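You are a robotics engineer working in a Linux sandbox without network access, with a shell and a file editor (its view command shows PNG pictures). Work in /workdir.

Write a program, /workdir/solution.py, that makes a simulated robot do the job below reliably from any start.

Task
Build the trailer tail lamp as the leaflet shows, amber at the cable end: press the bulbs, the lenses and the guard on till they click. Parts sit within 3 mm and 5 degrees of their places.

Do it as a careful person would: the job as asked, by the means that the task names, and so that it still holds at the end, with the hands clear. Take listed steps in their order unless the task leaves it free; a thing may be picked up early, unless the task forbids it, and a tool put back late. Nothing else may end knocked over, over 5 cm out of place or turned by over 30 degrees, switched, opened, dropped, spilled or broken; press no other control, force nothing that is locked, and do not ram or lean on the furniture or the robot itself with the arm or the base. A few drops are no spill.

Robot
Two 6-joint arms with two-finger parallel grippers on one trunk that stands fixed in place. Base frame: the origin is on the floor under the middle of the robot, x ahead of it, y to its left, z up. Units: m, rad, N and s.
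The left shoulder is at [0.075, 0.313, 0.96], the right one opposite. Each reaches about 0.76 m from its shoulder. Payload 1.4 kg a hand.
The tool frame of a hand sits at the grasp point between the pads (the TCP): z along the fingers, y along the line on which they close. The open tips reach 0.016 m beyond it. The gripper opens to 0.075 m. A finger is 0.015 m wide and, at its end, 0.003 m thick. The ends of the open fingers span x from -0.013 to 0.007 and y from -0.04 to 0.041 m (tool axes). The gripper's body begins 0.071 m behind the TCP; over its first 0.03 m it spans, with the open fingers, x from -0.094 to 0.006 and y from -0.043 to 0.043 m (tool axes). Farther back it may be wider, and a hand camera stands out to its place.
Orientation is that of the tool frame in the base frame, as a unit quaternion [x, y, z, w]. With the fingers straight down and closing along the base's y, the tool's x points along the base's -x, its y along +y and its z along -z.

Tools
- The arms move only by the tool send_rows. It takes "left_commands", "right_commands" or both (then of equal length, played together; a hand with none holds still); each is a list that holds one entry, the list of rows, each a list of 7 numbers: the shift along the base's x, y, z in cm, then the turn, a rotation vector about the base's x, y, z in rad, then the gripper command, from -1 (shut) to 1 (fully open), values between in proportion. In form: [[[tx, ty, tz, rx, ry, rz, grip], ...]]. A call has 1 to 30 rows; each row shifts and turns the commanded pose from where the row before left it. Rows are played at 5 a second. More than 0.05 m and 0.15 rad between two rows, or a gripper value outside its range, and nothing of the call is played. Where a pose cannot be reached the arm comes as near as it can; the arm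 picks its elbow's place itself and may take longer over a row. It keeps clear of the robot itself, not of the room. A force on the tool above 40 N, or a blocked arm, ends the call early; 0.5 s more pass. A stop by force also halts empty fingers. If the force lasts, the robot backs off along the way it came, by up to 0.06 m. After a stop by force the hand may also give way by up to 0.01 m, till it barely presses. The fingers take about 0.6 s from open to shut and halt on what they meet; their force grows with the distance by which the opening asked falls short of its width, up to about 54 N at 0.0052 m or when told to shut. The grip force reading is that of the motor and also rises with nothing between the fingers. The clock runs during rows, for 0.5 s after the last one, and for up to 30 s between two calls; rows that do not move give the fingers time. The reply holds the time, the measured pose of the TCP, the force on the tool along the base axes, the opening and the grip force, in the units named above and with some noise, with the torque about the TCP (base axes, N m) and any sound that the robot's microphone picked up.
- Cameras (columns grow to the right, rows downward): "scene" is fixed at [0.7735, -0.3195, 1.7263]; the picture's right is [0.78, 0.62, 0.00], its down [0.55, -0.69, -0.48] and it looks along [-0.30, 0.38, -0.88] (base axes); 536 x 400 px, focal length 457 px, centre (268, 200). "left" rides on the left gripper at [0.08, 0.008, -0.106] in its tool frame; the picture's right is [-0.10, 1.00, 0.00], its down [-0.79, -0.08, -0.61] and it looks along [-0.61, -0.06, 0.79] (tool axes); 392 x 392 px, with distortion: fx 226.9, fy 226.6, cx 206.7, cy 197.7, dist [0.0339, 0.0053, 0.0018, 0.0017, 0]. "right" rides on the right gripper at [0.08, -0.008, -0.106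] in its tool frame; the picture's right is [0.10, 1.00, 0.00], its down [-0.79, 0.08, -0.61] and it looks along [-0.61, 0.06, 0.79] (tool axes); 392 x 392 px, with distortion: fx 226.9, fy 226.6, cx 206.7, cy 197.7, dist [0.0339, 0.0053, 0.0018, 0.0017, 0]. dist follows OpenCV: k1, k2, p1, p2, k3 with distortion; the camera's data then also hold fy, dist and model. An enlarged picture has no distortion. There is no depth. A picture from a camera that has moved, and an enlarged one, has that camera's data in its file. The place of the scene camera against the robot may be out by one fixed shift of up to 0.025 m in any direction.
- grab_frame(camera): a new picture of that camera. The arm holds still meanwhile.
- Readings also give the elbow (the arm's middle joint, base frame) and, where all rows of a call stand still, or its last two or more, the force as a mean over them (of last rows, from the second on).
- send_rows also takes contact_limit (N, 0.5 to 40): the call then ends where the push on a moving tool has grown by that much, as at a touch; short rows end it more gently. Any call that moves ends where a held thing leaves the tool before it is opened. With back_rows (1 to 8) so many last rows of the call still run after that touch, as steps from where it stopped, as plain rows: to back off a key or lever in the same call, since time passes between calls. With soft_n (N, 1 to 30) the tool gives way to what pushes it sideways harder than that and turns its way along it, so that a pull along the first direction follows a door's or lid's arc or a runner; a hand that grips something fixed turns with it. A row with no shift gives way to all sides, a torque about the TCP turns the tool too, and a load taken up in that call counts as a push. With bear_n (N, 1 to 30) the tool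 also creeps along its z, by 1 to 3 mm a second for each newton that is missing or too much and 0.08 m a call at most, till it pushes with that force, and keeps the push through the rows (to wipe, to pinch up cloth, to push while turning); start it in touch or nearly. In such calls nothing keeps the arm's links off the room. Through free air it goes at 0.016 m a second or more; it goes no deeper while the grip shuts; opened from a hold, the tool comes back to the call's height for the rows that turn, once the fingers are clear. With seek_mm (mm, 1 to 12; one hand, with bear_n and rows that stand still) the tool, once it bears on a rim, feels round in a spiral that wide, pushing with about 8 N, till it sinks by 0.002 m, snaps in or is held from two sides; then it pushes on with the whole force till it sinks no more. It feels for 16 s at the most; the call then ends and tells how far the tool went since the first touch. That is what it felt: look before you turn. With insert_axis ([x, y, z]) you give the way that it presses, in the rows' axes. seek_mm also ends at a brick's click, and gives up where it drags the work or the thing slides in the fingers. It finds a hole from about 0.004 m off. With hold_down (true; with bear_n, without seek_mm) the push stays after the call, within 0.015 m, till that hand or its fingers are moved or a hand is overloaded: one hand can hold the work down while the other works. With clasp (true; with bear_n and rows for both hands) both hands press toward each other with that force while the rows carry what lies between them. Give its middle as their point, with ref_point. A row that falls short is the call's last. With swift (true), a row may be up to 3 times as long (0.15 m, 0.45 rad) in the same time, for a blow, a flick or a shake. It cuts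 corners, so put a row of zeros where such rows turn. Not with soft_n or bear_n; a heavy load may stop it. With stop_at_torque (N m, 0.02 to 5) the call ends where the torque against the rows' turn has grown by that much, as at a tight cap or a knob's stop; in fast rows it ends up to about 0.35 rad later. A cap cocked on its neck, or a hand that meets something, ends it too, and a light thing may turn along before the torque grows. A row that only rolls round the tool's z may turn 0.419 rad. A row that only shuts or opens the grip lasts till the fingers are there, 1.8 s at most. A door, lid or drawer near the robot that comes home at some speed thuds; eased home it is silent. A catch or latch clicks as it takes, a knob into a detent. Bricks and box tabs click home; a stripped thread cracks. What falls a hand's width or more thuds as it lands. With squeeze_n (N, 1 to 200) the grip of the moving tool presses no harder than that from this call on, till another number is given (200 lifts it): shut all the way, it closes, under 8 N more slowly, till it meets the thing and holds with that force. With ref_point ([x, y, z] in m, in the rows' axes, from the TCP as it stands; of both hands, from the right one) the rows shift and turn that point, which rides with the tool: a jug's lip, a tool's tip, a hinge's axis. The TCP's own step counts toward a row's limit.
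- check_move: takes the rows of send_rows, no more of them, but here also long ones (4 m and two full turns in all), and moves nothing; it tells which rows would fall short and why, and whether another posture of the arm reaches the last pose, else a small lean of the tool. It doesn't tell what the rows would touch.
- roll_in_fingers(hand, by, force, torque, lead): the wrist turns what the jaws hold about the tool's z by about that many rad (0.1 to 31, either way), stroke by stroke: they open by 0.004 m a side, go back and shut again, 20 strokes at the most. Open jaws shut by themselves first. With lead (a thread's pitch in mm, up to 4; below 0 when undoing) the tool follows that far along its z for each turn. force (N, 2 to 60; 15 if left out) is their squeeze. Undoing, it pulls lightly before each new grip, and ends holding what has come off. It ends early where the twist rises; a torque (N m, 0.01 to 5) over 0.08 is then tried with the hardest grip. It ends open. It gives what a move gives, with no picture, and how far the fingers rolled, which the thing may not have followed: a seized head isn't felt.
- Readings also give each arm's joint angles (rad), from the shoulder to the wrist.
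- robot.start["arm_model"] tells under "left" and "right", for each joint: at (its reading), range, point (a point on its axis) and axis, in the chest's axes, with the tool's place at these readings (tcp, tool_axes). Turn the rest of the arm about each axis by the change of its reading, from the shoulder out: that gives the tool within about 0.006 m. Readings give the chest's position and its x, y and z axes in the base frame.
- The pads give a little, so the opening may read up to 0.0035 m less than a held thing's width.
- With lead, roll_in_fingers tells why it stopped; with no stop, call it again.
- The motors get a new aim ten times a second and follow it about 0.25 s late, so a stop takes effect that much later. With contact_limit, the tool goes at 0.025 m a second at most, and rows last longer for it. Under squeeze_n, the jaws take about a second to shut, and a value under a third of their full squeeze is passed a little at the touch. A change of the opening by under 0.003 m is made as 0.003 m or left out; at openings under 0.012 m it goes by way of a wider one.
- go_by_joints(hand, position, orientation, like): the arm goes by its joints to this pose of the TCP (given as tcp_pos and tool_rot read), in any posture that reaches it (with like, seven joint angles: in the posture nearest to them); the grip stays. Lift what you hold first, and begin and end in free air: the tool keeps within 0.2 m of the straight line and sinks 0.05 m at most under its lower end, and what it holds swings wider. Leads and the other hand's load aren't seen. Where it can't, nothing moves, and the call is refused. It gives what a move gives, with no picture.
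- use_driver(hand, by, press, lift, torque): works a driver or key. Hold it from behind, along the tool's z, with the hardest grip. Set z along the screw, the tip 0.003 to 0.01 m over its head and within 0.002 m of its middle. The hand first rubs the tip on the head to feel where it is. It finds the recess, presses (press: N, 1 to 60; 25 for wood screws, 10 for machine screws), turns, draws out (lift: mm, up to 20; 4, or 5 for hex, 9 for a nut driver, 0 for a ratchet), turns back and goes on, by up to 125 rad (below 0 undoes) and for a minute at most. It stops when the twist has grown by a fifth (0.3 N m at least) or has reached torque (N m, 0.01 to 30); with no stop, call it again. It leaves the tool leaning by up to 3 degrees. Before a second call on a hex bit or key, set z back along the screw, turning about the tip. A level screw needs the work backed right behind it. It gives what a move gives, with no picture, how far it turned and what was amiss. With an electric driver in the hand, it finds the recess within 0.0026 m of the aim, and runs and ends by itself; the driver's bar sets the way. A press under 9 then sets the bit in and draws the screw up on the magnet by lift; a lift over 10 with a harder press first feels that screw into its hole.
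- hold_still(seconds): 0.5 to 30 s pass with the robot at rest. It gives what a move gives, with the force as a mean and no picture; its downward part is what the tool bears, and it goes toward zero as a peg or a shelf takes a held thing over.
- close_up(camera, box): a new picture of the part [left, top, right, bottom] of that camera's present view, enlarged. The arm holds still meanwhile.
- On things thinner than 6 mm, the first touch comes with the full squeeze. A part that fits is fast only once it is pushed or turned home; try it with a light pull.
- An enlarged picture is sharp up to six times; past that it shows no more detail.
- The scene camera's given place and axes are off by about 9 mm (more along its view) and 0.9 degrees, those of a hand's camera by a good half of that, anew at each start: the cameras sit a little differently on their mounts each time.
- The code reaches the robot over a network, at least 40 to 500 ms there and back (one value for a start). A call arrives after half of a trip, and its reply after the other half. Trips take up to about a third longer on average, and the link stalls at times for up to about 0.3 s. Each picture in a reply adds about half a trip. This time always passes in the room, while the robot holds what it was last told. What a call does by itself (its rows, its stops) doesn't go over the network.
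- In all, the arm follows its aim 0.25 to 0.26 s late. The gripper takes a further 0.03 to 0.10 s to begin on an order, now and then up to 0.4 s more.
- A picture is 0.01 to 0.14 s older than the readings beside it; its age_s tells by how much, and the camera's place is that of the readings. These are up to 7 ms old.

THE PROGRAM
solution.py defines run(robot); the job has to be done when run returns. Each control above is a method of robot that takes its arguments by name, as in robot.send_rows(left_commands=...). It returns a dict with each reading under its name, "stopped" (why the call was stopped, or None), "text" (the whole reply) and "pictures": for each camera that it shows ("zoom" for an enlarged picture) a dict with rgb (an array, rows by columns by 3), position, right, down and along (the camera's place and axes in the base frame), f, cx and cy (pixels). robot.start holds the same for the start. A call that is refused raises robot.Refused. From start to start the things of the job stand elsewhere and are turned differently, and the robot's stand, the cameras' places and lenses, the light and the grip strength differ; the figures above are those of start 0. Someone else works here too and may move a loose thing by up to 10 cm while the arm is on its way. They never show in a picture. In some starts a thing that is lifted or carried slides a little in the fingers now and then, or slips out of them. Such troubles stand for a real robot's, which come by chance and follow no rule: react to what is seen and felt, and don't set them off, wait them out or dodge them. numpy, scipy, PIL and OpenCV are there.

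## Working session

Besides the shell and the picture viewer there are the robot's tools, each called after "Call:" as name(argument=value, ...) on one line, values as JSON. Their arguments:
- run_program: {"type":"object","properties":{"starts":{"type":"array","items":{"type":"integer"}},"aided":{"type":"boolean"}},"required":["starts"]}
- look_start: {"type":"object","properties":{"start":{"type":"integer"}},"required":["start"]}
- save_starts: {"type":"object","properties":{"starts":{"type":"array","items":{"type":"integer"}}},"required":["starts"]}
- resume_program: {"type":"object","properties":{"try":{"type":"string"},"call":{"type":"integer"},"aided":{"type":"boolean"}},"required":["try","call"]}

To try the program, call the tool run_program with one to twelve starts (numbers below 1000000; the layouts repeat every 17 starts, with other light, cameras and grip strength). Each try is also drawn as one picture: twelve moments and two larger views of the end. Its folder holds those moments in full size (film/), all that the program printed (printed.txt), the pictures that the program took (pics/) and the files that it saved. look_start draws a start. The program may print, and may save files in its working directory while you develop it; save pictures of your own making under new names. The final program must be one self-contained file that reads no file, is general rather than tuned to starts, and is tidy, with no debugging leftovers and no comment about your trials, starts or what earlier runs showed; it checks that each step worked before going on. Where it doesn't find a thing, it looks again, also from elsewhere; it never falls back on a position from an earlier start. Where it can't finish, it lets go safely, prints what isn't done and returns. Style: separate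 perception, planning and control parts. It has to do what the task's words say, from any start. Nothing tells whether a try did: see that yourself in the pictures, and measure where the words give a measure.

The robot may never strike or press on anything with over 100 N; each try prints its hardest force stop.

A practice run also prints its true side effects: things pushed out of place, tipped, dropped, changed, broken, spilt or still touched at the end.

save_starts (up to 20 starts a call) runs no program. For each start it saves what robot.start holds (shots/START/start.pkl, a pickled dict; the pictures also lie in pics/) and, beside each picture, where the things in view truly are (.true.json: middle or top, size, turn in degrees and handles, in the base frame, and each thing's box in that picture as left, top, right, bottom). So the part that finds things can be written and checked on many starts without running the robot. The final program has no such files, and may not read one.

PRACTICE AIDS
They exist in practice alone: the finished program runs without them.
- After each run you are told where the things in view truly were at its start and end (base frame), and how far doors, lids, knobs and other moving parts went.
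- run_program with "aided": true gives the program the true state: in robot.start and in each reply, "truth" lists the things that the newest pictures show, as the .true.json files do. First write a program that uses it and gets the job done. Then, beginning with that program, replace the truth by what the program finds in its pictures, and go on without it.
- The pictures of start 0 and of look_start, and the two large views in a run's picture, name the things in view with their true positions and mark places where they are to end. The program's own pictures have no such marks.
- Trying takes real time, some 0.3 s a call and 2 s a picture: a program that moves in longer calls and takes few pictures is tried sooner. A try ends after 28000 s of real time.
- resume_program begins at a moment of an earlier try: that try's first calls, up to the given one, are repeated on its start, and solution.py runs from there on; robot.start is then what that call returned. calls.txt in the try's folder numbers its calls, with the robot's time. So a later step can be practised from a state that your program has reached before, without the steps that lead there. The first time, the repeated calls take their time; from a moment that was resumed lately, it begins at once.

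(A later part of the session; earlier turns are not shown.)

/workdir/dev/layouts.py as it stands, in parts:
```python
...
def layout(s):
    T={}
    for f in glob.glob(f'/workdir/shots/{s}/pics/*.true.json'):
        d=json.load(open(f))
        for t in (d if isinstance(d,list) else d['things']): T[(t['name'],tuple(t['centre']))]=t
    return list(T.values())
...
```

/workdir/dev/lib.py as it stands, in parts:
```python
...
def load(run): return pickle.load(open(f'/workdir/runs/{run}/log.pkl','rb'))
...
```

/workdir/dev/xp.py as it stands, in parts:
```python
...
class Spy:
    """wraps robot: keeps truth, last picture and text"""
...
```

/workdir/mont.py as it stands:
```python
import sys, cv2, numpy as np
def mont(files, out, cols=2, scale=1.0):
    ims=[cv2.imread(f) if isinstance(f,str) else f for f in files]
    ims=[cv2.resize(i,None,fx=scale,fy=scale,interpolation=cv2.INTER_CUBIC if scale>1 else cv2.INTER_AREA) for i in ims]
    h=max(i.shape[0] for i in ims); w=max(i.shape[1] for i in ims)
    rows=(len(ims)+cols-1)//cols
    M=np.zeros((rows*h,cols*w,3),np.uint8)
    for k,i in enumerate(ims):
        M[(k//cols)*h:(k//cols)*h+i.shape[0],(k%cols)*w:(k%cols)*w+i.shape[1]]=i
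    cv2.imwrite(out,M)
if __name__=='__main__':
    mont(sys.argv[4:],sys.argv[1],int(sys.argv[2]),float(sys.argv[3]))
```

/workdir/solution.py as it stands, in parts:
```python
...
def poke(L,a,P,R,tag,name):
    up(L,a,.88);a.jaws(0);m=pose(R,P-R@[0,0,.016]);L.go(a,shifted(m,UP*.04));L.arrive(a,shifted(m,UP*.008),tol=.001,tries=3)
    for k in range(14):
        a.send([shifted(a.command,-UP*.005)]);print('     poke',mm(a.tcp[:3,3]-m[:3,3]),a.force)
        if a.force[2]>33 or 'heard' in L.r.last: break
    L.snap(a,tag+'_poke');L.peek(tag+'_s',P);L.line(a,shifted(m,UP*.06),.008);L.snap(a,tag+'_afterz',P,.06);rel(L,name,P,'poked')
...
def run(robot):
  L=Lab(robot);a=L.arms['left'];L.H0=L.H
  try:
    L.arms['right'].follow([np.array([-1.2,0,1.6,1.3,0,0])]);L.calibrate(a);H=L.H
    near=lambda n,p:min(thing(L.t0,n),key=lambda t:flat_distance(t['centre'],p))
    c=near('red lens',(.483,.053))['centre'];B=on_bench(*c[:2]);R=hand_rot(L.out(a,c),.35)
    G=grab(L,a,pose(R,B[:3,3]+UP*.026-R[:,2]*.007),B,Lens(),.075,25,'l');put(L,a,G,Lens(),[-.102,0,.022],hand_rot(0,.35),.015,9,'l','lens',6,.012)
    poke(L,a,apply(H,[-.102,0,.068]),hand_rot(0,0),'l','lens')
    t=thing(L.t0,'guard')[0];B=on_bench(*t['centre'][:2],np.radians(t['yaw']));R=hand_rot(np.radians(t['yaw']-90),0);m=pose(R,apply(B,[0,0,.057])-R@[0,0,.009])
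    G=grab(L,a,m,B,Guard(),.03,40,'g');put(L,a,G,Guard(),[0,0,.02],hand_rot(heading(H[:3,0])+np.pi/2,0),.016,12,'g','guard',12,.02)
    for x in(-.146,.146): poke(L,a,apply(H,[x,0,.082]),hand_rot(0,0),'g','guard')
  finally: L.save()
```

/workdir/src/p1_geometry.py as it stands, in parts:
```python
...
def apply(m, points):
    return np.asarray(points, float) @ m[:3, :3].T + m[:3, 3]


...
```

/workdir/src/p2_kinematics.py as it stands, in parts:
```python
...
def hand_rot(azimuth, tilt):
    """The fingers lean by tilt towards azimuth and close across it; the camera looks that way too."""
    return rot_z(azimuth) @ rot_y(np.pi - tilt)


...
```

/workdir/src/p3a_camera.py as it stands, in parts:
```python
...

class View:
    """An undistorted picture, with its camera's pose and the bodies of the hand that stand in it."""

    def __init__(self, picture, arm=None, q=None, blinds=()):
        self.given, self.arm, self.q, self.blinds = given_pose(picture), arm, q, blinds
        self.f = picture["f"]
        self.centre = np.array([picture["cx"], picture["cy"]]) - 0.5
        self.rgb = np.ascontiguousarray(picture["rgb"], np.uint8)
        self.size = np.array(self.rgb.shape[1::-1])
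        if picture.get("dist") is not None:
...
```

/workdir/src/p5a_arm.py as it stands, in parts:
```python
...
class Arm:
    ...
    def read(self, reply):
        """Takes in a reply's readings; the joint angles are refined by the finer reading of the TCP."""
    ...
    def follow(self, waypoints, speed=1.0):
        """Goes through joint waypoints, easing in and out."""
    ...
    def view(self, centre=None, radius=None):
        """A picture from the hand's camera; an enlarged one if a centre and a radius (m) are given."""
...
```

```bash
cd /workdir; python3 - <<'EOF'
s=open('solution.py').read()
s=s.replace("[-.102,0,.022]","[-.034,0,.022]").replace("apply(H,[-.102,0,.068])","apply(H,[-.034,0,.068])")
s=s.replace("for x in(-.146,.146): poke(L,a,apply(H,[x,0,.082]),hand_rot(0,0),'g','guard')","poke(L,a,apply(H,[0,0,.082]),hand_rot(-1.3,0),'g','guard')")
open('solution.py','w').write(s)
EOF
```

```text
(no output)
```

Call:
run_program(starts=[8], aided=true)

```text
start 8: the program ran to its end; ended at 202 s after 132 calls; force stops 0; side effects: none; picture: runs/014_start8/film.png
truly, at the start (base frame, m): tail lamp housing middle [0.38, 0.24, 0.757], turned -90.0 degrees; reflector middle [0.191, 0.29, 0.751], turned -20.0 degrees; reflector middle [0.459, 0.506, 0.751], turned -19.0 degrees; reflector middle [0.572, 0.391, 0.751], turned 17.0 degrees; reflector middle [0.446, 0.595, 0.751], turned 39.0 degrees; amber bulb middle [0.265, 0.192, 0.765], turned -90.0 degrees; amber lens middle [0.437, -0.143, 0.763], turned -120.0 degrees; clear bulb middle [0.304, 0.311, 0.75], turned -66.0 degrees; red lens middle [0.633, -0.183, 0.763], turned -4.0 degrees; clear bulb middle [0.314, 0.115, 0.75], turned -8.0 degrees; red lens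 middle [0.483, 0.053, 0.763], turned -71.0 degrees; clear bulb middle [0.265, 0.248, 0.765], turned -90.0 degrees; white lens middle [0.602, -0.088, 0.763], turned -26.0 degrees; stone guard middle [0.493, 0.269, 0.771], turned 90.0 degrees
truly, at the end (base frame, m): tail lamp housing middle [0.38, 0.24, 0.757], turned -90.0 degrees; reflector middle [0.191, 0.29, 0.751], turned -20.0 degrees; reflector middle [0.459, 0.506, 0.751], turned -19.0 degrees; amber bulb middle [0.265, 0.192, 0.765], turned -90.0 degrees; amber lens middle [0.437, -0.143, 0.763], turned -120.0 degrees; clear bulb middle [0.304, 0.311, 0.75], turned -66.0 degrees; red lens middle [0.633, -0.183, 0.763], turned -4.0 degrees; clear bulb middle [0.314, 0.115, 0.75], turned -8.0 degrees; red lens middle [0.38, 0.254, 0.785], turned -41.0 degrees; clear bulb middle [0.265, 0.248, 0.765], turned -90.0 degrees; white lens middle [0.602, -0.088, 0.763], turned -26.0 degrees; stone guard middle [0.38, 0.22, 0.789], turned 90.0 degrees; leaflet middle [0.757, 0.3, 0.873], turned -89.0 degrees
.2  2.1] [-3.  -1.1  9.1] 55.2
   down (array([-34.,   1.,  46.]), 1) housing moved [0. 0. 0.]
   after (array([-34.,   0.,  46.]), 0) housing moved [0. 0. 0.]
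   arrive [ 1.  -0.1  0.8]
     poke [0.3 0.2 3.5] [-1.6 -1.   2.6]
     poke [ 0.4  0.2 -0.6] [ 0.1 -1.7  4.1]
     poke [ 0.3  0.3 -1. ] [ 0.2 -1.3  6.8]
     poke [ 0.4  0.3 -1.1] [ 1.3 -0.2  8.9]
     poke [ 0.6  0.3 -1.2] [ 1.   0.  10.4]
     poke [ 0.6  0.3 -1.4] [ 0.7 -0.4 12.9]
     poke [ 0.9  0.3 -1.5] [-0.1 -0.8 15.4]
      TEXT 70 ['heard: snap'] ["left joints allow a turn about the tool's z of", 'heard']
     poke [ 0.7  0.2 -2.3] [-2.1  0.7 18.3]
   poked (array([-34.,   0.,  45.]), 0) housing moved [0. 0. 0.]
   pre 0.853138373731184 0.8666666666666667 [1.2 0.8 1.5]
   arrive [-0.1 -0.5  1. ]
   relaxed [-0.2 -0.5  1. ]
closed tcp [494.  269.4 809.3] w 5.6 F [-6.03 -0.04  0.07] g 34.0 stop None
   held 0.8633540372670807 [-0.5  0.4 -1.7  5.1 -0.4  9.2] sd [0.1 0.3 0.2 4.  2.5 1.7]
   housing 0.6563517915309446 [-0.5  0.7 -0.2  4.8 -0.1  1.8]
   held 0.8404907975460123 [-0.2 -0.3 -0.2 -1.1  4.6 -0.6] sd [0.1 0.3 0.2 3.5 2.1 1.4]
   arrive [ 1.   3.7 -1.7] [ 0.3 -0.2 -0.4]
   hover (array([ 0.,  1., 66.]), 0) housing moved [0. 0. 0.]
     down [ 0.6 -0.1 13.4] [0.6 0.2 0.2] 5.6
     down [ 0.2 -0.2 10.7] [ 0.5  0.5 -0.2] 5.6
     down [-0.2 -0.1  7.2] [0.3 0.2 0.5] 5.6
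     down [-0.  -0.1  4.5] [0.6 0.  1.1] 5.6
     down [ 0.  -0.1  1.5] [0.  0.7 0.9] 5.6
     down [ 0.1 -0.1  0.5] [0.4 0.8 1.5] 5.6
     down [-0.1 -0.1 -0. ] [2.1 0.1 3.6] 5.6
     down [-0.2 -0.  -0.3] [1.9 1.1 5.4] 5.6
     down [-0.2 -0.  -0.3] [ 1.5 -0.3  7. ] 5.6
     down [-0.2 -0.  -0.5] [2.2 0.9 7.7] 5.6
     down [-0.3 -0.  -0.8] [ 1.8 -0.4 10.4] 5.6
     down [-0.2 -0.  -0.8] [ 2.7 -0.4 12. ] 5.6
   down (array([ 0.,  0., 50.]), 0) housing moved [0. 0. 0.]
   after (array([ 0.,  0., 50.]), 0) housing moved [0. 0. 0.]
   arrive [0.3 0.8 3.3] [ 1.  -0.4  0.4] [-0.9  0.4 -1.2]
     poke [0.  0.1 3.4] [ 0.1 -0.1  2.3]
     poke [-1.   0.5 -2. ] [-1.4  0.5  2.1]
     poke [-0.7  0.2 -2.9] [0.6 0.4 4.9]
     poke [-0.5  0.1 -3.1] [ 0.5 -0.9  8.9]
     poke [-0.3 -0.2 -3.4] [ 2.9 -0.7 10.9]
     poke [ 0.   0.3 -3.4] [-0.1 -0.9 13.2]
     poke [ 0.3  0.7 -3.4] [-0.2 -0.7 15.7]
     poke [ 0.1  0.6 -3.7] [-0.8 -1.  17.9]
      TEXT 128 ['heard: snap'] ["left joints allow a turn about the tool's z of", 'heard']
     poke [-0.1  0.9 -4.9] [-1.2 -1.  21.5]
   poked (array([ 0.,  0., 49.]), 0) housing moved [0. 0. 0.]
```

```bash
cd /workdir; cat > solution.py <<'EOF'
import sys;sys.path.insert(0,'/workdir/dev')
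from xp import *
def run(robot):
    r=Spy(robot);T={}
    def keep():
        for t in r.truth: T[t['name'],tuple(t['centre'])]=t
    keep()
    for k,s in(('left',1),('right',-1)): Arm(r,k).follow([np.array([1.35*s,-.1,1.7,1.3,0,0])])
    whole=r.grab_frame(camera='scene')['pictures']['scene'];keep();h,w=whole['rgb'].shape[:2];tiles=[]
    for j in range(3):
        for i in range(3):
            tiles.append(r.close_up(camera='scene',box=[round(i*(w-w/3)/2),round(j*(h-h/3)/2),round(i*(w-w/3)/2+w/3),round(j*(h-h/3)/2+h/3)])['pictures']['zoom'])
    pickle.dump(dict(whole=whole,tiles=tiles,truth=list(T.values())),open('log.pkl','wb'))
EOF
```

```text
(no output)
```

Call:
run_program(starts=[17,18,19,20,21,22,23,24,25], aided=true)

```text
start 17: the program ran to its end; ended at 18 s after 13 calls; force stops 0; side effects: none; picture: runs/015_start17/film.png
truly, at the start (base frame, m): tail lamp housing middle [0.447, 0.146, 0.757], turned -47.0 degrees; reflector middle [0.525, 0.489, 0.751], turned -58.0 degrees; reflector middle [0.284, 0.591, 0.751], turned 8.0 degrees; reflector middle [0.408, 0.361, 0.751], turned 56.0 degrees; reflector middle [0.35, 0.416, 0.751], turned 67.0 degrees; amber bulb middle [0.365, 0.027, 0.75], turned 163.0 degrees; amber lens middle [0.645, -0.171, 0.763], turned -83.0 degrees; clear bulb middle [0.271, 0.19, 0.75], turned -65.0 degrees; red lens middle [0.739, -0.074, 0.763], turned 46.0 degrees; clear bulb middle [0.389, -0.02, 0.75], turned -113.0 degrees; red lens middle [0.65, -0.053, 0.763], turned -137.0 degrees; clear bulb middle [0.303, 0.08, 0.75], turned 131.0 degrees; white lens middle [0.682, 0.058, 0.763], turned -64.0 degrees; stone guard middle [0.542, 0.213, 0.771], turned 143.0 degrees
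truly, at the end (base frame, m): tail lamp housing middle [0.447, 0.146, 0.757], turned -47.0 degrees; reflector middle [0.525, 0.489, 0.751], turned -58.0 degrees; reflector middle [0.284, 0.591, 0.751], turned 8.0 degrees; reflector middle [0.408, 0.361, 0.751], turned 56.0 degrees; reflector middle [0.35, 0.416, 0.751], turned 67.0 degrees; amber bulb middle [0.365, 0.027, 0.75], turned 163.0 degrees; amber lens middle [0.645, -0.171, 0.763], turned -83.0 degrees; clear bulb middle [0.271, 0.19, 0.75], turned -65.0 degrees; red lens middle [0.739, -0.074, 0.763], turned 46.0 degrees; clear bulb middle [0.389, -0.02, 0.75], turned -113.0 degrees; red lens middle [0.65, -0.053, 0.763], turned -137.0 degrees; clear bulb middle [0.303, 0.08, 0.75], turned 131.0 degrees; white lens middle [0.682, 0.058, 0.763], turned -64.0 degrees; stone guard middle [0.542, 0.213, 0.771], turned 143.0 degrees

start 18: the program ran to its end; ended at 12 s after 12 calls; force stops 0; side effects: none; picture: runs/015_start18/film.png
truly, at the start (base frame, m): tail lamp housing middle [0.38, -0.26, 0.757], turned -90.0 degrees; reflector middle [0.611, -0.034, 0.751], turned -84.0 degrees; reflector middle [0.385, 0.023, 0.751], turned -139.0 degrees; reflector middle [0.546, 0.043, 0.751], turned -126.0 degrees; amber bulb middle [0.221, -0.308, 0.75], turned 55.0 degrees; amber lens middle [0.269, -0.526, 0.763], turned 44.0 degrees; clear bulb middle [0.292, -0.164, 0.75], turned -170.0 degrees; red lens middle [0.394, -0.639, 0.763], turned 19.0 degrees; clear bulb middle [0.252, -0.443, 0.75], turned -70.0 degrees; red lens middle [0.405, -0.537, 0.763], turned 84.0 degrees; clear bulb middle [0.199, -0.215, 0.75], turned 89.0 degrees; white lens middle [0.533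, -0.516, 0.763], turned -148.0 degrees; stone guard middle [0.501, -0.304, 0.771], turned 94.0 degrees; end cover middle [0.385, 0.655, 0.755], turned -90.0 degrees; leaflet middle [0.729, -0.353, 0.873], turned -95.0 degrees
truly, at the end (base frame, m): tail lamp housing middle [0.38, -0.26, 0.757], turned -90.0 degrees; reflector middle [0.611, -0.034, 0.751], turned -84.0 degrees; reflector middle [0.495, 0.183, 0.751], turned 17.0 degrees; reflector middle [0.385, 0.023, 0.751], turned -139.0 degrees; reflector middle [0.546, 0.043, 0.751], turned -126.0 degrees; amber bulb middle [0.221, -0.308, 0.75], turned 55.0 degrees; amber lens middle [0.269, -0.526, 0.763], turned 44.0 degrees; clear bulb middle [0.292, -0.164, 0.75], turned -170.0 degrees; red lens middle [0.394, -0.639, 0.763], turned 19.0 degrees; clear bulb middle [0.252, -0.443, 0.75], turned -70.0 degrees; red lens middle [0.405, -0.537, 0.763], turned 84.0 degrees; clear bulb middle [0.199, -0.215, 0.75], turned 89.0 degrees; white lens middle [0.533, -0.516, 0.763], turned -148.0 degrees; stone guard middle [0.501, -0.304, 0.771], turned 94.0 degrees; end cover middle [0.385, 0.655, 0.755], turned -90.0 degrees

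start 19: the program ran to its end; ended at 20 s after 14 calls; force stops 0; side effects: none; picture: runs/015_start19/film.png
truly, at the start (base frame, m): tail lamp housing middle [0.462, 0.031, 0.757], turned -39.0 degrees; reflector middle [0.498, 0.252, 0.751], turned -170.0 degrees; reflector middle [0.27, 0.227, 0.751], turned 33.0 degrees; reflector middle [0.403, 0.344, 0.751], turned 153.0 degrees; reflector middle [0.205, 0.407, 0.751], turned 121.0 degrees; amber bulb middle [0.346, -0.14, 0.75], turned -71.0 degrees; amber lens middle [0.665, -0.34, 0.763], turned 102.0 degrees; clear bulb middle [0.244, -0.031, 0.75], turned -76.0 degrees; red lens middle [0.792, -0.136, 0.763], turned 136.0 degrees; clear bulb middle [0.512, -0.184, 0.75], turned 163.0 degrees; red lens middle [0.639, -0.14, 0.763], turned -73.0 degrees; clear bulb middle [0.405, -0.033, 0.75], turned 37.0 degrees; white lens middle [0.701, 0.052, 0.763], turned -4.0 degrees; stone guard middle [0.545, 0.098, 0.771], turned -45.0 degrees
truly, at the end (base frame, m): tail lamp housing middle [0.462, 0.031, 0.757], turned -39.0 degrees; reflector middle [0.498, 0.252, 0.751], turned -170.0 degrees; reflector middle [0.27, 0.227, 0.751], turned 33.0 degrees; reflector middle [0.403, 0.344, 0.751], turned 153.0 degrees; reflector middle [0.205, 0.407, 0.751], turned 121.0 degrees; amber bulb middle [0.346, -0.14, 0.75], turned -71.0 degrees; amber lens middle [0.665, -0.34, 0.763], turned 102.0 degrees; clear bulb middle [0.244, -0.031, 0.75], turned -76.0 degrees; red lens middle [0.792, -0.136, 0.763], turned 136.0 degrees; clear bulb middle [0.512, -0.184, 0.75], turned 163.0 degrees; red lens middle [0.639, -0.14, 0.763], turned -73.0 degrees; clear bulb middle [0.405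, -0.033, 0.75], turned 37.0 degrees; white lens middle [0.701, 0.052, 0.763], turned -4.0 degrees; stone guard middle [0.545, 0.098, 0.771], turned -45.0 degrees; carb cleaner can middle [0.29, 0.799, 0.838], turned -36.0 degrees; brake cleaner can middle [0.21, 0.896, 0.838], turned -50.0 degrees

start 20: the program ran to its end; ended at 14 s after 13 calls; force stops 0; side effects: none; picture: runs/015_start20/film.png
truly, at the start (base frame, m): tail lamp housing middle [0.437, -0.334, 0.757], turned -89.0 degrees; reflector middle [0.422, -0.063, 0.751], turned 160.0 degrees; reflector middle [0.636, -0.255, 0.751], turned 92.0 degrees; reflector middle [0.638, -0.048, 0.751], turned -80.0 degrees; reflector middle [0.59, -0.138, 0.751], turned 6.0 degrees; amber bulb middle [0.275, -0.327, 0.75], turned -18.0 degrees; amber lens middle [0.306, -0.578, 0.763], turned -20.0 degrees; clear bulb middle [0.3, -0.134, 0.75], turned 143.0 degrees; red lens middle [0.619, -0.704, 0.763], turned 175.0 degrees; clear bulb middle [0.345, -0.517, 0.75], turned -44.0 degrees; red lens middle [0.466, -0.602, 0.763], turned -74.0 degrees; clear bulb middle [0.261, -0.264, 0.75], turned 89.0 degrees; white lens middle [0.606, -0.597, 0.763], turned 7.0 degrees; stone guard middle [0.54, -0.386, 0.771], turned -88.0 degrees
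truly, at the end (base frame, m): tail lamp housing middle [0.437, -0.334, 0.757], turned -89.0 degrees; reflector middle [0.422, -0.063, 0.751], turned 160.0 degrees; reflector middle [0.636, -0.255, 0.751], turned 92.0 degrees; reflector middle [0.638, -0.048, 0.751], turned -80.0 degrees; reflector middle [0.59, -0.138, 0.751], turned 6.0 degrees; amber bulb middle [0.275, -0.327, 0.75], turned -18.0 degrees; amber lens middle [0.306, -0.578, 0.763], turned -20.0 degrees; clear bulb middle [0.3, -0.134, 0.75], turned 143.0 degrees; red lens middle [0.619, -0.704, 0.763], turned 175.0 degrees; clear bulb middle [0.345, -0.517, 0.75], turned -44.0 degrees; red lens middle [0.466, -0.602, 0.763], turned -74.0 degrees; clear bulb middle [0.261, -0.264, 0.75], turned 89.0 degrees; white lens middle [0.606, -0.597, 0.763], turned 7.0 degrees; stone guard middle [0.54, -0.386, 0.771], turned -88.0 degrees

start 21: the program ran to its end; ended at 15 s after 12 calls; force stops 0; side effects: none; picture: runs/015_start21/film.png
truly, at the start (base frame, m): tail lamp housing middle [0.384, -0.282, 0.757], turned -84.0 degrees; reflector middle [0.501, 0.16, 0.751], turned -48.0 degrees; reflector middle [0.374, -0.057, 0.751], turned 100.0 degrees; reflector middle [0.473, 0.04, 0.751], turned -111.0 degrees; reflector middle [0.556, 0.077, 0.751], turned 80.0 degrees; amber bulb middle [0.205, -0.314, 0.75], turned 155.0 degrees; amber lens middle [0.318, -0.56, 0.763], turned 180.0 degrees; clear bulb middle [0.237, -0.07, 0.75], turned 108.0 degrees; red lens middle [0.486, -0.565, 0.763], turned 94.0 degrees; clear bulb middle [0.238, -0.43, 0.75], turned -65.0 degrees; red lens middle [0.524, -0.399, 0.763], turned -71.0 degrees; clear bulb middle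 [0.206, -0.263, 0.75], turned 114.0 degrees; white lens middle [0.621, -0.473, 0.763], turned 154.0 degrees; stone guard middle [0.516, -0.194, 0.771], turned -80.0 degrees; end cover middle [0.385, 0.655, 0.755], turned -90.0 degrees
truly, at the end (base frame, m): tail lamp housing middle [0.384, -0.282, 0.757], turned -84.0 degrees; reflector middle [0.501, 0.16, 0.751], turned -48.0 degrees; reflector middle [0.374, -0.057, 0.751], turned 100.0 degrees; reflector middle [0.473, 0.04, 0.751], turned -111.0 degrees; reflector middle [0.556, 0.077, 0.751], turned 80.0 degrees; amber lens middle [0.318, -0.56, 0.763], turned 180.0 degrees; red lens middle [0.486, -0.565, 0.763], turned 94.0 degrees; red lens middle [0.524, -0.399, 0.763], turned -71.0 degrees; white lens middle [0.621, -0.473, 0.763], turned 154.0 degrees; stone guard middle [0.516, -0.194, 0.771], turned -80.0 degrees; end cover middle [0.385, 0.655, 0.755], turned -90.0 degrees; field yoke middle [0.4, 0.765, 0.774], turned -90.0 degrees

start 22: the program ran to its end; ended at 16 s after 13 calls; force stops 0; side effects: none; picture: runs/015_start22/film.png
truly, at the start (base frame, m): tail lamp housing middle [0.43, -0.26, 0.757], turned -90.0 degrees; reflector middle [0.455, 0.118, 0.751], turned 71.0 degrees; reflector middle [0.475, -0.011, 0.751], turned 131.0 degrees; reflector middle [0.573, 0.06, 0.751], turned 157.0 degrees; reflector middle [0.305, -0.074, 0.751], turned 159.0 degrees; amber bulb middle [0.363, -0.326, 0.751], turned -26.0 degrees; amber lens middle [0.368, -0.629, 0.763], turned 131.0 degrees; clear bulb middle [0.365, -0.188, 0.75], turned -16.0 degrees; red lens middle [0.506, -0.501, 0.763], turned -47.0 degrees; clear bulb middle [0.317, -0.458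, 0.75], turned -63.0 degrees; red lens middle [0.404, -0.514, 0.763], turned -94.0 degrees; clear bulb middle [0.261, -0.242, 0.75], turned -143.0 degrees; white lens middle [0.628, -0.527, 0.763], turned 118.0 degrees; stone guard middle [0.577, -0.207, 0.771], turned -112.0 degrees
truly, at the end (base frame, m): tail lamp housing middle [0.43, -0.26, 0.757], turned -90.0 degrees; reflector middle [0.455, 0.118, 0.751], turned 71.0 degrees; reflector middle [0.475, -0.011, 0.751], turned 131.0 degrees; reflector middle [0.573, 0.06, 0.751], turned 157.0 degrees; reflector middle [0.305, -0.074, 0.751], turned 159.0 degrees; amber bulb middle [0.363, -0.326, 0.751], turned -26.0 degrees; amber lens middle [0.368, -0.629, 0.763], turned 131.0 degrees; clear bulb middle [0.365, -0.188, 0.75], turned -16.0 degrees; red lens middle [0.506, -0.501, 0.763], turned -47.0 degrees; clear bulb middle [0.317, -0.458, 0.75], turned -63.0 degrees; red lens middle [0.404, -0.514, 0.763], turned -94.0 degrees; clear bulb middle [0.261, -0.242, 0.75], turned -143.0 degrees; white lens middle [0.628, -0.527, 0.763], turned 118.0 degrees; stone guard middle [0.577, -0.207, 0.771], turned -112.0 degrees; end cover middle [0.435, 0.655, 0.755], turned -90.0 degrees

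start 23: the program ran to its end; ended at 15 s after 13 calls; force stops 0; side effects: none; picture: runs/015_start23/film.png
truly, at the start (base frame, m): tail lamp housing middle [0.453, -0.281, 0.757], turned -91.0 degrees; reflector middle [0.542, 0.063, 0.751], turned 173.0 degrees; reflector middle [0.379, 0.114, 0.751], turned -119.0 degrees; reflector middle [0.461, 0.085, 0.751], turned 173.0 degrees; reflector middle [0.292, -0.023, 0.751], turned 10.0 degrees; amber bulb middle [0.315, -0.308, 0.765], turned -90.0 degrees; amber lens middle [0.346, -0.608, 0.763], turned 41.0 degrees; clear bulb middle [0.35, -0.244, 0.75], turned -152.0 degrees; red lens middle [0.573, -0.681, 0.763], turned -171.0 degrees; clear bulb middle [0.312, -0.46, 0.75], turned 174.0 degrees; red lens middle [0.461, -0.625, 0.763], turned 35.0 degrees; clear bulb middle [0.315, -0.252, 0.765], turned -90.0 degrees; white lens middle [0.593, -0.513, 0.763], turned 131.0 degrees; stone guard middle [0.581, -0.283, 0.771], turned 105.0 degrees
truly, at the end (base frame, m): tail lamp housing middle [0.453, -0.281, 0.757], turned -91.0 degrees; reflector middle [0.542, 0.063, 0.751], turned 173.0 degrees; reflector middle [0.379, 0.114, 0.751], turned -119.0 degrees; reflector middle [0.461, 0.085, 0.751], turned 173.0 degrees; reflector middle [0.292, -0.023, 0.751], turned 10.0 degrees; amber bulb middle [0.315, -0.308, 0.765], turned -90.0 degrees; amber lens middle [0.346, -0.608, 0.763], turned 41.0 degrees; clear bulb middle [0.35, -0.244, 0.75], turned -152.0 degrees; red lens middle [0.573, -0.681, 0.763], turned -171.0 degrees; clear bulb middle [0.312, -0.46, 0.75], turned 174.0 degrees; red lens middle [0.461, -0.625, 0.763], turned 35.0 degrees; clear bulb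 middle [0.315, -0.252, 0.765], turned -90.0 degrees; white lens middle [0.593, -0.513, 0.763], turned 131.0 degrees; stone guard middle [0.581, -0.283, 0.771], turned 105.0 degrees; end cover middle [0.435, 0.655, 0.755], turned -90.0 degrees

start 24: the program ran to its end; ended at 17 s after 13 calls; force stops 0; side effects: none; picture: runs/015_start24/film.png
truly, at the start (base frame, m): tail lamp housing middle [0.38, -0.26, 0.757], turned -90.0 degrees; reflector middle [0.186, -0.331, 0.751], turned -128.0 degrees; reflector middle [0.483, 0.003, 0.751], turned -17.0 degrees; reflector middle [0.636, -0.028, 0.751], turned 146.0 degrees; reflector middle [0.577, -0.101, 0.751], turned -172.0 degrees; amber bulb middle [0.265, -0.308, 0.765], turned -90.0 degrees; amber lens middle [0.281, -0.541, 0.763], turned 122.0 degrees; clear bulb middle [0.3, -0.207, 0.751], turned -115.0 degrees; red lens middle [0.587, -0.636, 0.763], turned -96.0 degrees; clear bulb middle [0.299, -0.412, 0.75], turned -149.0 degrees; red lens middle [0.494, -0.607, 0.763], turned -26.0 degrees; clear bulb middle [0.265, -0.252, 0.765], turned -90.0 degrees; white lens middle [0.598, -0.522, 0.763], turned -128.0 degrees; stone guard middle [0.52, -0.316, 0.771], turned 80.0 degrees
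truly, at the end (base frame, m): tail lamp housing middle [0.38, -0.26, 0.757], turned -90.0 degrees; reflector middle [0.186, -0.331, 0.751], turned -128.0 degrees; reflector middle [0.483, 0.003, 0.751], turned -17.0 degrees; reflector middle [0.636, -0.028, 0.751], turned 146.0 degrees; reflector middle [0.577, -0.101, 0.751], turned -172.0 degrees; amber bulb middle [0.265, -0.308, 0.765], turned -90.0 degrees; amber lens middle [0.281, -0.541, 0.763], turned 122.0 degrees; clear bulb middle [0.3, -0.207, 0.751], turned -115.0 degrees; red lens middle [0.587, -0.636, 0.763], turned -96.0 degrees; clear bulb middle [0.299, -0.412, 0.75], turned -149.0 degrees; red lens middle [0.494, -0.607, 0.763], turned -26.0 degrees; clear bulb middle [0.265, -0.252, 0.765], turned -90.0 degrees; white lens middle [0.598, -0.522, 0.763], turned -128.0 degrees; stone guard middle [0.52, -0.316, 0.771], turned 80.0 degrees; field yoke middle [0.4, 0.765, 0.774], turned -90.0 degrees

start 25: the program ran to its end; ended at 18 s after 13 calls; force stops 0; side effects: none; picture: runs/015_start25/film.png
truly, at the start (base frame, m): tail lamp housing middle [0.38, 0.24, 0.757], turned -90.0 degrees; reflector middle [0.19, 0.29, 0.751], turned -20.0 degrees; reflector middle [0.459, 0.507, 0.751], turned -19.0 degrees; reflector middle [0.572, 0.392, 0.751], turned 17.0 degrees; reflector middle [0.445, 0.596, 0.751], turned 39.0 degrees; amber bulb middle [0.265, 0.192, 0.765], turned -90.0 degrees; amber lens middle [0.437, -0.142, 0.763], turned -120.0 degrees; clear bulb middle [0.303, 0.311, 0.75], turned -66.0 degrees; red lens middle [0.634, -0.183, 0.763], turned -4.0 degrees; clear bulb middle [0.314, 0.115, 0.75], turned -8.0 degrees; red lens middle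 [0.483, 0.054, 0.763], turned -71.0 degrees; clear bulb middle [0.265, 0.248, 0.765], turned -90.0 degrees; white lens middle [0.602, -0.088, 0.763], turned -26.0 degrees; stone guard middle [0.493, 0.269, 0.771], turned 90.0 degrees
truly, at the end (base frame, m): tail lamp housing middle [0.38, 0.24, 0.757], turned -90.0 degrees; reflector middle [0.19, 0.29, 0.751], turned -20.0 degrees; reflector middle [0.459, 0.507, 0.751], turned -19.0 degrees; reflector middle [0.572, 0.392, 0.751], turned 17.0 degrees; reflector middle [0.445, 0.596, 0.751], turned 39.0 degrees; amber bulb middle [0.265, 0.192, 0.765], turned -90.0 degrees; amber lens middle [0.437, -0.142, 0.763], turned -120.0 degrees; clear bulb middle [0.303, 0.311, 0.75], turned -66.0 degrees; red lens middle [0.634, -0.183, 0.763], turned -4.0 degrees; clear bulb middle [0.314, 0.115, 0.75], turned -8.0 degrees; red lens middle [0.483, 0.054, 0.763], turned -71.0 degrees; clear bulb middle [0.265, 0.248, 0.765], turned -90.0 degrees; white lens middle [0.602, -0.088, 0.763], turned -26.0 degrees; stone guard middle [0.493, 0.269, 0.771], turned 90.0 degrees
```

Call:
run_program(starts=[26,27,28,29,30,31,32,33], aided=true)

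```text
start 26: the program ran to its end; ended at 17 s after 14 calls; force stops 0; side effects: none; picture: runs/016_start26/film.png
truly, at the start (base frame, m): tail lamp housing middle [0.446, 0.087, 0.757], turned -94.0 degrees; reflector middle [0.32, 0.251, 0.751], turned -35.0 degrees; reflector middle [0.602, 0.324, 0.751], turned -48.0 degrees; reflector middle [0.461, 0.396, 0.751], turned -17.0 degrees; reflector middle [0.525, 0.321, 0.751], turned -82.0 degrees; amber bulb middle [0.262, 0.012, 0.75], turned -110.0 degrees; amber lens middle [0.428, -0.269, 0.763], turned 174.0 degrees; clear bulb middle [0.246, 0.159, 0.75], turned -169.0 degrees; red lens middle [0.574, -0.367, 0.763], turned -102.0 degrees; clear bulb middle [0.33, -0.13, 0.75], turned -126.0 degrees; red lens middle [0.454, -0.182, 0.763], turned -7.0 degrees; clear bulb middle [0.257, -0.046, 0.75], turned -132.0 degrees; white lens middle [0.608, -0.118, 0.763], turned -36.0 degrees; stone guard middle [0.567, 0.097, 0.771], turned -82.0 degrees
truly, at the end (base frame, m): tail lamp housing middle [0.446, 0.087, 0.757], turned -94.0 degrees; reflector middle [0.32, 0.251, 0.751], turned -35.0 degrees; reflector middle [0.602, 0.324, 0.751], turned -48.0 degrees; reflector middle [0.461, 0.396, 0.751], turned -17.0 degrees; reflector middle [0.525, 0.321, 0.751], turned -82.0 degrees; amber bulb middle [0.262, 0.012, 0.75], turned -110.0 degrees; amber lens middle [0.428, -0.269, 0.763], turned 174.0 degrees; clear bulb middle [0.246, 0.159, 0.75], turned -169.0 degrees; red lens middle [0.574, -0.367, 0.763], turned -102.0 degrees; clear bulb middle [0.33, -0.13, 0.75], turned -126.0 degrees; red lens middle [0.454, -0.182, 0.763], turned -7.0 degrees; clear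 bulb middle [0.257, -0.046, 0.75], turned -132.0 degrees; white lens middle [0.608, -0.118, 0.763], turned -36.0 degrees; stone guard middle [0.567, 0.097, 0.771], turned -82.0 degrees

start 27: the program ran to its end; ended at 15 s after 13 calls; force stops 0; side effects: none; picture: runs/016_start27/film.png
truly, at the start (base frame, m): tail lamp housing middle [0.392, -0.243, 0.757], turned -89.0 degrees; reflector middle [0.588, -0.296, 0.751], turned -100.0 degrees; reflector middle [0.275, -0.115, 0.751], turned 42.0 degrees; reflector middle [0.44, -0.011, 0.751], turned -6.0 degrees; reflector middle [0.564, 0.035, 0.751], turned 139.0 degrees; amber bulb middle [0.305, -0.302, 0.75], turned -30.0 degrees; amber lens middle [0.379, -0.607, 0.763], turned -67.0 degrees; clear bulb middle [0.308, -0.19, 0.75], turned 135.0 degrees; red lens middle [0.386, -0.712, 0.763], turned 126.0 degrees; clear bulb middle [0.325, -0.462, 0.75], turned 135.0 degrees; red lens middle [0.476, -0.528, 0.763], turned -82.0 degrees; clear bulb middle [0.265, -0.252, 0.765], turned -90.0 degrees; white lens middle [0.652, -0.476, 0.763], turned -110.0 degrees; stone guard middle [0.501, -0.286, 0.771], turned -87.0 degrees
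truly, at the end (base frame, m): tail lamp housing middle [0.392, -0.243, 0.757], turned -89.0 degrees; reflector middle [0.588, -0.296, 0.751], turned -100.0 degrees; reflector middle [0.275, -0.115, 0.751], turned 42.0 degrees; reflector middle [0.44, -0.011, 0.751], turned -6.0 degrees; reflector middle [0.564, 0.035, 0.751], turned 139.0 degrees; amber bulb middle [0.305, -0.302, 0.75], turned -30.0 degrees; amber lens middle [0.379, -0.607, 0.763], turned -67.0 degrees; clear bulb middle [0.308, -0.19, 0.75], turned 135.0 degrees; red lens middle [0.386, -0.712, 0.763], turned 126.0 degrees; clear bulb middle [0.325, -0.462, 0.75], turned 135.0 degrees; red lens middle [0.476, -0.528, 0.763], turned -82.0 degrees; clear bulb middle [0.265, -0.252, 0.765], turned -90.0 degrees; white lens middle [0.652, -0.476, 0.763], turned -110.0 degrees; stone guard middle [0.501, -0.286, 0.771], turned -87.0 degrees; end cover middle [0.385, 0.655, 0.755], turned -90.0 degrees; field yoke middle [0.4, 0.765, 0.774], turned -90.0 degrees

start 28: the program ran to its end; ended at 17 s after 13 calls; force stops 0; side effects: none; picture: runs/016_start28/film.png
truly, at the start (base frame, m): tail lamp housing middle [0.39, -0.287, 0.757], turned -85.0 degrees; reflector middle [0.345, -0.055, 0.751], turned -58.0 degrees; reflector middle [0.524, 0.103, 0.751], turned -148.0 degrees; reflector middle [0.342, 0.046, 0.751], turned 156.0 degrees; reflector middle [0.548, -0.095, 0.751], turned 17.0 degrees; amber bulb middle [0.222, -0.331, 0.751], turned 62.0 degrees; amber lens middle [0.315, -0.672, 0.763], turned -102.0 degrees; clear bulb middle [0.265, -0.196, 0.765], turned -90.0 degrees; red lens middle [0.471, -0.647, 0.763], turned 110.0 degrees; clear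 bulb middle [0.268, -0.466, 0.75], turned 154.0 degrees; red lens middle [0.256, -0.585, 0.763], turned 28.0 degrees; clear bulb middle [0.209, -0.275, 0.75], turned -130.0 degrees; white lens middle [0.425, -0.558, 0.763], turned 9.0 degrees; stone guard middle [0.545, -0.32, 0.771], turned -104.0 degrees
truly, at the end (base frame, m): tail lamp housing middle [0.39, -0.287, 0.757], turned -85.0 degrees; reflector middle [0.345, -0.055, 0.751], turned -58.0 degrees; reflector middle [0.342, 0.046, 0.751], turned 156.0 degrees; reflector middle [0.548, -0.095, 0.751], turned 17.0 degrees; amber bulb middle [0.222, -0.331, 0.751], turned 62.0 degrees; amber lens middle [0.315, -0.672, 0.763], turned -102.0 degrees; clear bulb middle [0.265, -0.196, 0.765], turned -90.0 degrees; red lens middle [0.471, -0.647, 0.763], turned 110.0 degrees; clear bulb middle [0.268, -0.466, 0.75], turned 154.0 degrees; red lens middle [0.256, -0.585, 0.763], turned 28.0 degrees; clear bulb middle [0.209, -0.275, 0.75], turned -130.0 degrees; white lens middle [0.425, -0.558, 0.763], turned 9.0 degrees; stone guard middle [0.545, -0.32, 0.771], turned -104.0 degrees

start 29: the program ran to its end; ended at 16 s after 12 calls; force stops 0; side effects: none; picture: runs/016_start29/film.png
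truly, at the start (base frame, m): tail lamp housing middle [0.389, 0.088, 0.757], turned -49.0 degrees; reflector middle [0.276, 0.498, 0.751], turned -124.0 degrees; reflector middle [0.411, 0.342, 0.751], turned -2.0 degrees; reflector middle [0.614, 0.158, 0.751], turned -133.0 degrees; reflector middle [0.343, 0.397, 0.751], turned -5.0 degrees; amber bulb middle [0.334, -0.03, 0.765], turned -45.0 degrees; amber lens middle [0.647, -0.291, 0.763], turned 78.0 degrees; clear bulb middle [0.186, 0.147, 0.75], turned -108.0 degrees; red lens middle [0.774, -0.198, 0.763], turned -46.0 degrees; clear bulb middle [0.432, -0.119, 0.75], turned -73.0 degrees; red lens middle [0.513, -0.156, 0.763], turned -11.0 degrees; clear bulb middle [0.258, 0.091, 0.75], turned 33.0 degrees; white lens middle [0.571, -0.071, 0.763], turned 42.0 degrees; stone guard middle [0.489, 0.143, 0.771], turned -42.0 degrees; leaflet middle [0.611, 0.381, 0.873], turned -45.0 degrees; carb cleaner can middle [0.219, 0.87, 0.838], turned -36.0 degrees
truly, at the end (base frame, m): tail lamp housing middle [0.389, 0.088, 0.757], turned -49.0 degrees; reflector middle [0.276, 0.498, 0.751], turned -124.0 degrees; reflector middle [0.411, 0.342, 0.751], turned -2.0 degrees; reflector middle [0.614, 0.158, 0.751], turned -133.0 degrees; reflector middle [0.343, 0.397, 0.751], turned -5.0 degrees; amber bulb middle [0.334, -0.03, 0.765], turned -45.0 degrees; amber lens middle [0.647, -0.291, 0.763], turned 78.0 degrees; clear bulb middle [0.186, 0.147, 0.75], turned -108.0 degrees; red lens middle [0.774, -0.198, 0.763], turned -46.0 degrees; clear bulb middle [0.432, -0.119, 0.75], turned -73.0 degrees; red lens middle [0.513, -0.156, 0.763], turned -11.0 degrees; clear bulb middle [0.258,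 0.091, 0.75], turned 33.0 degrees; white lens middle [0.571, -0.071, 0.763], turned 42.0 degrees; stone guard middle [0.489, 0.143, 0.771], turned -42.0 degrees; carb cleaner can middle [0.219, 0.87, 0.838], turned -36.0 degrees; brake cleaner can middle [0.139, 0.967, 0.838], turned -50.0 degrees

start 30: the program ran to its end; ended at 12 s after 12 calls; force stops 0; side effects: none; picture: runs/016_start30/film.png
truly, at the start (base frame, m): tail lamp housing middle [0.502, -0.165, 0.757], turned -92.0 degrees; reflector middle [0.687, 0.081, 0.751], turned 10.0 degrees; reflector middle [0.508, 0.215, 0.751], turned -64.0 degrees; reflector middle [0.52, 0.074, 0.751], turned -139.0 degrees; reflector middle [0.608, 0.164, 0.751], turned 148.0 degrees; amber bulb middle [0.325, -0.207, 0.75], turned -107.0 degrees; amber lens middle [0.394, -0.53, 0.763], turned 136.0 degrees; clear bulb middle [0.402, -0.034, 0.75], turned 100.0 degrees; red lens middle [0.507, -0.557, 0.763], turned -176.0 degrees; clear bulb middle [0.414, -0.338, 0.75], turned 91.0 degrees; red lens middle [0.493, -0.419, 0.763], turned 110.0 degrees; clear bulb middle [0.365, -0.152, 0.765], turned -90.0 degrees; white lens middle [0.694, -0.442, 0.763], turned 26.0 degrees; stone guard middle [0.624, -0.117, 0.771], turned -95.0 degrees
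truly, at the end (base frame, m): tail lamp housing middle [0.502, -0.165, 0.757], turned -92.0 degrees; reflector middle [0.687, 0.081, 0.751], turned 10.0 degrees; reflector middle [0.508, 0.215, 0.751], turned -64.0 degrees; reflector middle [0.52, 0.074, 0.751], turned -139.0 degrees; reflector middle [0.608, 0.164, 0.751], turned 148.0 degrees; amber bulb middle [0.325, -0.207, 0.75], turned -107.0 degrees; amber lens middle [0.394, -0.53, 0.763], turned 136.0 degrees; clear bulb middle [0.402, -0.034, 0.75], turned 100.0 degrees; red lens middle [0.507, -0.557, 0.763], turned -176.0 degrees; clear bulb middle [0.414, -0.338, 0.75], turned 91.0 degrees; red lens middle [0.493, -0.419, 0.763], turned 110.0 degrees; clear bulb middle [0.365, -0.152, 0.765], turned -90.0 degrees; white lens middle [0.694, -0.442, 0.763], turned 26.0 degrees; stone guard middle [0.624, -0.117, 0.771], turned -95.0 degrees

start 31: the program ran to its end; ended at 19 s after 14 calls; force stops 0; side effects: none; picture: runs/016_start31/film.png
truly, at the start (base frame, m): tail lamp housing middle [0.458, 0.097, 0.757], turned -49.0 degrees; reflector middle [0.442, 0.446, 0.751], turned 116.0 degrees; reflector middle [0.31, 0.288, 0.751], turned 82.0 degrees; reflector middle [0.401, 0.355, 0.751], turned -97.0 degrees; reflector middle [0.234, 0.338, 0.751], turned -56.0 degrees; amber bulb middle [0.357, -0.072, 0.75], turned 122.0 degrees; amber lens middle [0.608, -0.167, 0.763], turned -44.0 degrees; clear bulb middle [0.215, 0.127, 0.75], turned -168.0 degrees; red lens middle [0.738, -0.175, 0.763], turned 172.0 degrees; clear bulb middle [0.445, -0.07, 0.765], turned -45.0 degrees; red lens middle [0.634, -0.082, 0.763], turned 50.0 degrees; clear bulb middle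 [0.285, -0.012, 0.751], turned -113.0 degrees; white lens middle [0.721, 0.03, 0.763], turned -33.0 degrees; stone guard middle [0.556, 0.181, 0.771], turned -44.0 degrees
truly, at the end (base frame, m): tail lamp housing middle [0.458, 0.097, 0.757], turned -49.0 degrees; reflector middle [0.442, 0.446, 0.751], turned 116.0 degrees; reflector middle [0.31, 0.288, 0.751], turned 82.0 degrees; reflector middle [0.401, 0.355, 0.751], turned -97.0 degrees; reflector middle [0.234, 0.338, 0.751], turned -56.0 degrees; amber bulb middle [0.357, -0.072, 0.75], turned 122.0 degrees; amber lens middle [0.608, -0.167, 0.763], turned -44.0 degrees; clear bulb middle [0.215, 0.127, 0.75], turned -168.0 degrees; red lens middle [0.738, -0.175, 0.763], turned 172.0 degrees; clear bulb middle [0.445, -0.07, 0.765], turned -45.0 degrees; red lens middle [0.634, -0.082, 0.763], turned 50.0 degrees; clear bulb middle [0.285, -0.012, 0.751], turned -113.0 degrees; white lens middle [0.721, 0.03, 0.763], turned -33.0 degrees; stone guard middle [0.556, 0.181, 0.771], turned -44.0 degrees; carb cleaner can middle [0.29, 0.87, 0.838], turned -36.0 degrees; end cover middle [-0.191, 0.735, 0.755], turned -45.0 degrees

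start 32: the program ran to its end; ended at 13 s after 12 calls; force stops 0; side effects: none; picture: runs/016_start32/film.png
truly, at the start (base frame, m): tail lamp housing middle [0.409, 0.072, 0.757], turned 144.0 degrees; reflector middle [0.418, 0.296, 0.751], turned 87.0 degrees; reflector middle [0.211, 0.278, 0.751], turned -11.0 degrees; reflector middle [0.274, 0.47, 0.751], turned -96.0 degrees; reflector middle [0.3, 0.337, 0.751], turned -78.0 degrees; amber bulb middle [0.353, -0.143, 0.75], turned -101.0 degrees; amber lens middle [0.644, -0.146, 0.763], turned 127.0 degrees; clear bulb middle [0.184, 0.066, 0.75], turned 146.0 degrees; red lens middle [0.691, -0.25, 0.763], turned -166.0 degrees; clear bulb middle [0.563, -0.12, 0.75], turned 170.0 degrees; red lens middle [0.529, -0.192, 0.763], turned 150.0 degrees; clear bulb middle [0.256, -0.052, 0.75], turned -113.0 degrees; white lens middle [0.712, -0.096, 0.763], turned -54.0 degrees; stone guard middle [0.537, 0.118, 0.771], turned -48.0 degrees; leaflet middle [0.694, 0.199, 0.873], turned -41.0 degrees
truly, at the end (base frame, m): tail lamp housing middle [0.409, 0.072, 0.757], turned 144.0 degrees; reflector middle [0.418, 0.296, 0.751], turned 87.0 degrees; reflector middle [0.211, 0.278, 0.751], turned -11.0 degrees; reflector middle [0.274, 0.47, 0.751], turned -96.0 degrees; reflector middle [0.3, 0.337, 0.751], turned -78.0 degrees; amber bulb middle [0.353, -0.143, 0.75], turned -101.0 degrees; amber lens middle [0.644, -0.146, 0.763], turned 127.0 degrees; clear bulb middle [0.184, 0.066, 0.75], turned 146.0 degrees; red lens middle [0.691, -0.25, 0.763], turned -166.0 degrees; clear bulb middle [0.563, -0.12, 0.75], turned 170.0 degrees; red lens middle [0.529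, -0.192, 0.763], turned 150.0 degrees; clear bulb middle [0.256, -0.052, 0.75], turned -113.0 degrees; white lens middle [0.712, -0.096, 0.763], turned -54.0 degrees; stone guard middle [0.537, 0.118, 0.771], turned -48.0 degrees; carb cleaner can middle [0.254, 0.834, 0.838], turned -36.0 degrees; brake cleaner can middle [0.174, 0.931, 0.838], turned -50.0 degrees

start 33: the program ran to its end; ended at 12 s after 13 calls; force stops 0; side effects: none; picture: runs/016_start33/film.png
truly, at the start (base frame, m): tail lamp housing middle [0.386, 0.069, 0.757], turned -48.0 degrees; reflector middle [0.196, 0.088, 0.751], turned -40.0 degrees; reflector middle [0.49, 0.25, 0.751], turned -157.0 degrees; reflector middle [0.208, 0.351, 0.751], turned -148.0 degrees; reflector middle [0.269, 0.288, 0.751], turned -35.0 degrees; amber bulb middle [0.302, -0.078, 0.75], turned -117.0 degrees; amber lens middle [0.635, -0.248, 0.763], turned -119.0 degrees; clear bulb middle [0.246, 0.016, 0.75], turned 117.0 degrees; red lens middle [0.738, -0.206, 0.763], turned -2.0 degrees; clear bulb middle [0.497, -0.143, 0.75], turned -138.0 degrees; red lens middle [0.593, -0.086, 0.763], turned 85.0 degrees; clear bulb middle [0.273, -0.038, 0.75], turned -95.0 degrees; white lens middle [0.693, -0.036, 0.763], turned 77.0 degrees; stone guard middle [0.489, 0.117, 0.771], turned -50.0 degrees; leaflet middle [0.655, 0.314, 0.873], turned -40.0 degrees
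truly, at the end (base frame, m): tail lamp housing middle [0.386, 0.069, 0.757], turned -48.0 degrees; reflector middle [0.196, 0.088, 0.751], turned -40.0 degrees; reflector middle [0.49, 0.25, 0.751], turned -157.0 degrees; reflector middle [0.208, 0.351, 0.751], turned -148.0 degrees; reflector middle [0.269, 0.288, 0.751], turned -35.0 degrees; amber bulb middle [0.302, -0.078, 0.75], turned -117.0 degrees; amber lens middle [0.635, -0.248, 0.763], turned -119.0 degrees; clear bulb middle [0.246, 0.016, 0.75], turned 117.0 degrees; red lens middle [0.738, -0.206, 0.763], turned -2.0 degrees; clear bulb middle [0.497, -0.143, 0.75], turned -138.0 degrees; red lens middle [0.593, -0.086, 0.763], turned 85.0 degrees; clear bulb middle [0.273, -0.038, 0.75], turned -95.0 degrees; white lens middle [0.693, -0.036, 0.763], turned 77.0 degrees; stone guard middle [0.489, 0.117, 0.771], turned -50.0 degrees; carb cleaner can middle [0.254, 0.834, 0.838], turned -36.0 degrees; brake cleaner can middle [0.174, 0.931, 0.838], turned -50.0 degrees
```

```bash
cd /workdir; export OMP_NUM_THREADS=1; python3 - <<'EOF'
s=open('src/p3a_camera.py').read()
s=s.replace('''class View:
''','''def stitch(tiles):
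    """One picture from enlarged parts of a camera's view."""
    f = min(tile["f"] for tile in tiles)
    spans = [(np.array([[0, 0], tile["rgb"].shape[1::-1]]) - (tile["cx"], tile["cy"])) * f / tile["f"] for tile in tiles]
    low, high = np.min(spans, (0, 1)), np.max(spans, (0, 1))
    rgb = np.zeros((*np.floor(high - low).astype(int)[::-1], 3), np.uint8)
    for tile, span in zip(tiles, spans):
        k = f / tile["f"]
        corner = np.maximum(np.floor(span[0] - low).astype(int), 0)
        part = rgb[corner[1]:int(span[1, 1] - low[1]) + 1, corner[0]:int(span[1, 0] - low[0]) + 1]
        part[:] = cv2.warpAffine(np.ascontiguousarray(tile["rgb"], np.uint8),
                                 np.c_[k * np.eye(2), span[0] - low - corner + (k - 1) / 2], part.shape[1::-1],
                                 flags=cv2.INTER_CUBIC, borderMode=cv2.BORDER_REPLICATE)
    return dict(tiles[0], rgb=rgb, f=f, cx=-low[0], cy=-low[1])


class View:
''',1)
open('src/p3a_camera.py','w').write(s)
EOF
cat >> dev/lib.py <<'EOF'
def survey_data(s):
    f=glob.glob(f'/workdir/runs/01[56]_start{s}/log.pkl')[0];d=pickle.load(open(f,'rb'))
    from layouts import layout
    d['layout']=layout(s%17);return d
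EOF
cat > dev/t18.py <<'EOF'
from lib import *
ims=[]
for s in map(int,sys.argv[1:]):
    d=survey_data(s);t=d['tiles']
    if not ims: print([(x['f'],x['cx'],x['cy'],x['rgb'].shape) for x in t][:5],t[0].keys(),t[0]['along'],t[8]['along'],d['whole']['along'])
    ims.append(stitch(t)['rgb'][...,::-1].copy())
mont(ims,'/workdir/v/a.png',3,.42)
EOF
cd dev; python3 t18.py 17 18 19 21 24 25 29 30 32
```

```text
[(1201.2, 802.5, 598.9, (400, 536, 3)), (1206.5, 268.0, 601.5, (400, 536, 3)), (1201.2, -266.5, 598.9, (400, 536, 3)), (1197.5, 800.0, 200.0, (400, 536, 3)), (1197.5, 268.0, 200.0, (400, 536, 3))] dict_keys(['position', 'right', 'down', 'along', 'f', 'cx', 'cy', 'age_s', 'rgb']) [-0.1284  0.5794 -0.8048] [-0.1284  0.5794 -0.8048] [-0.1284  0.5794 -0.8048]
```

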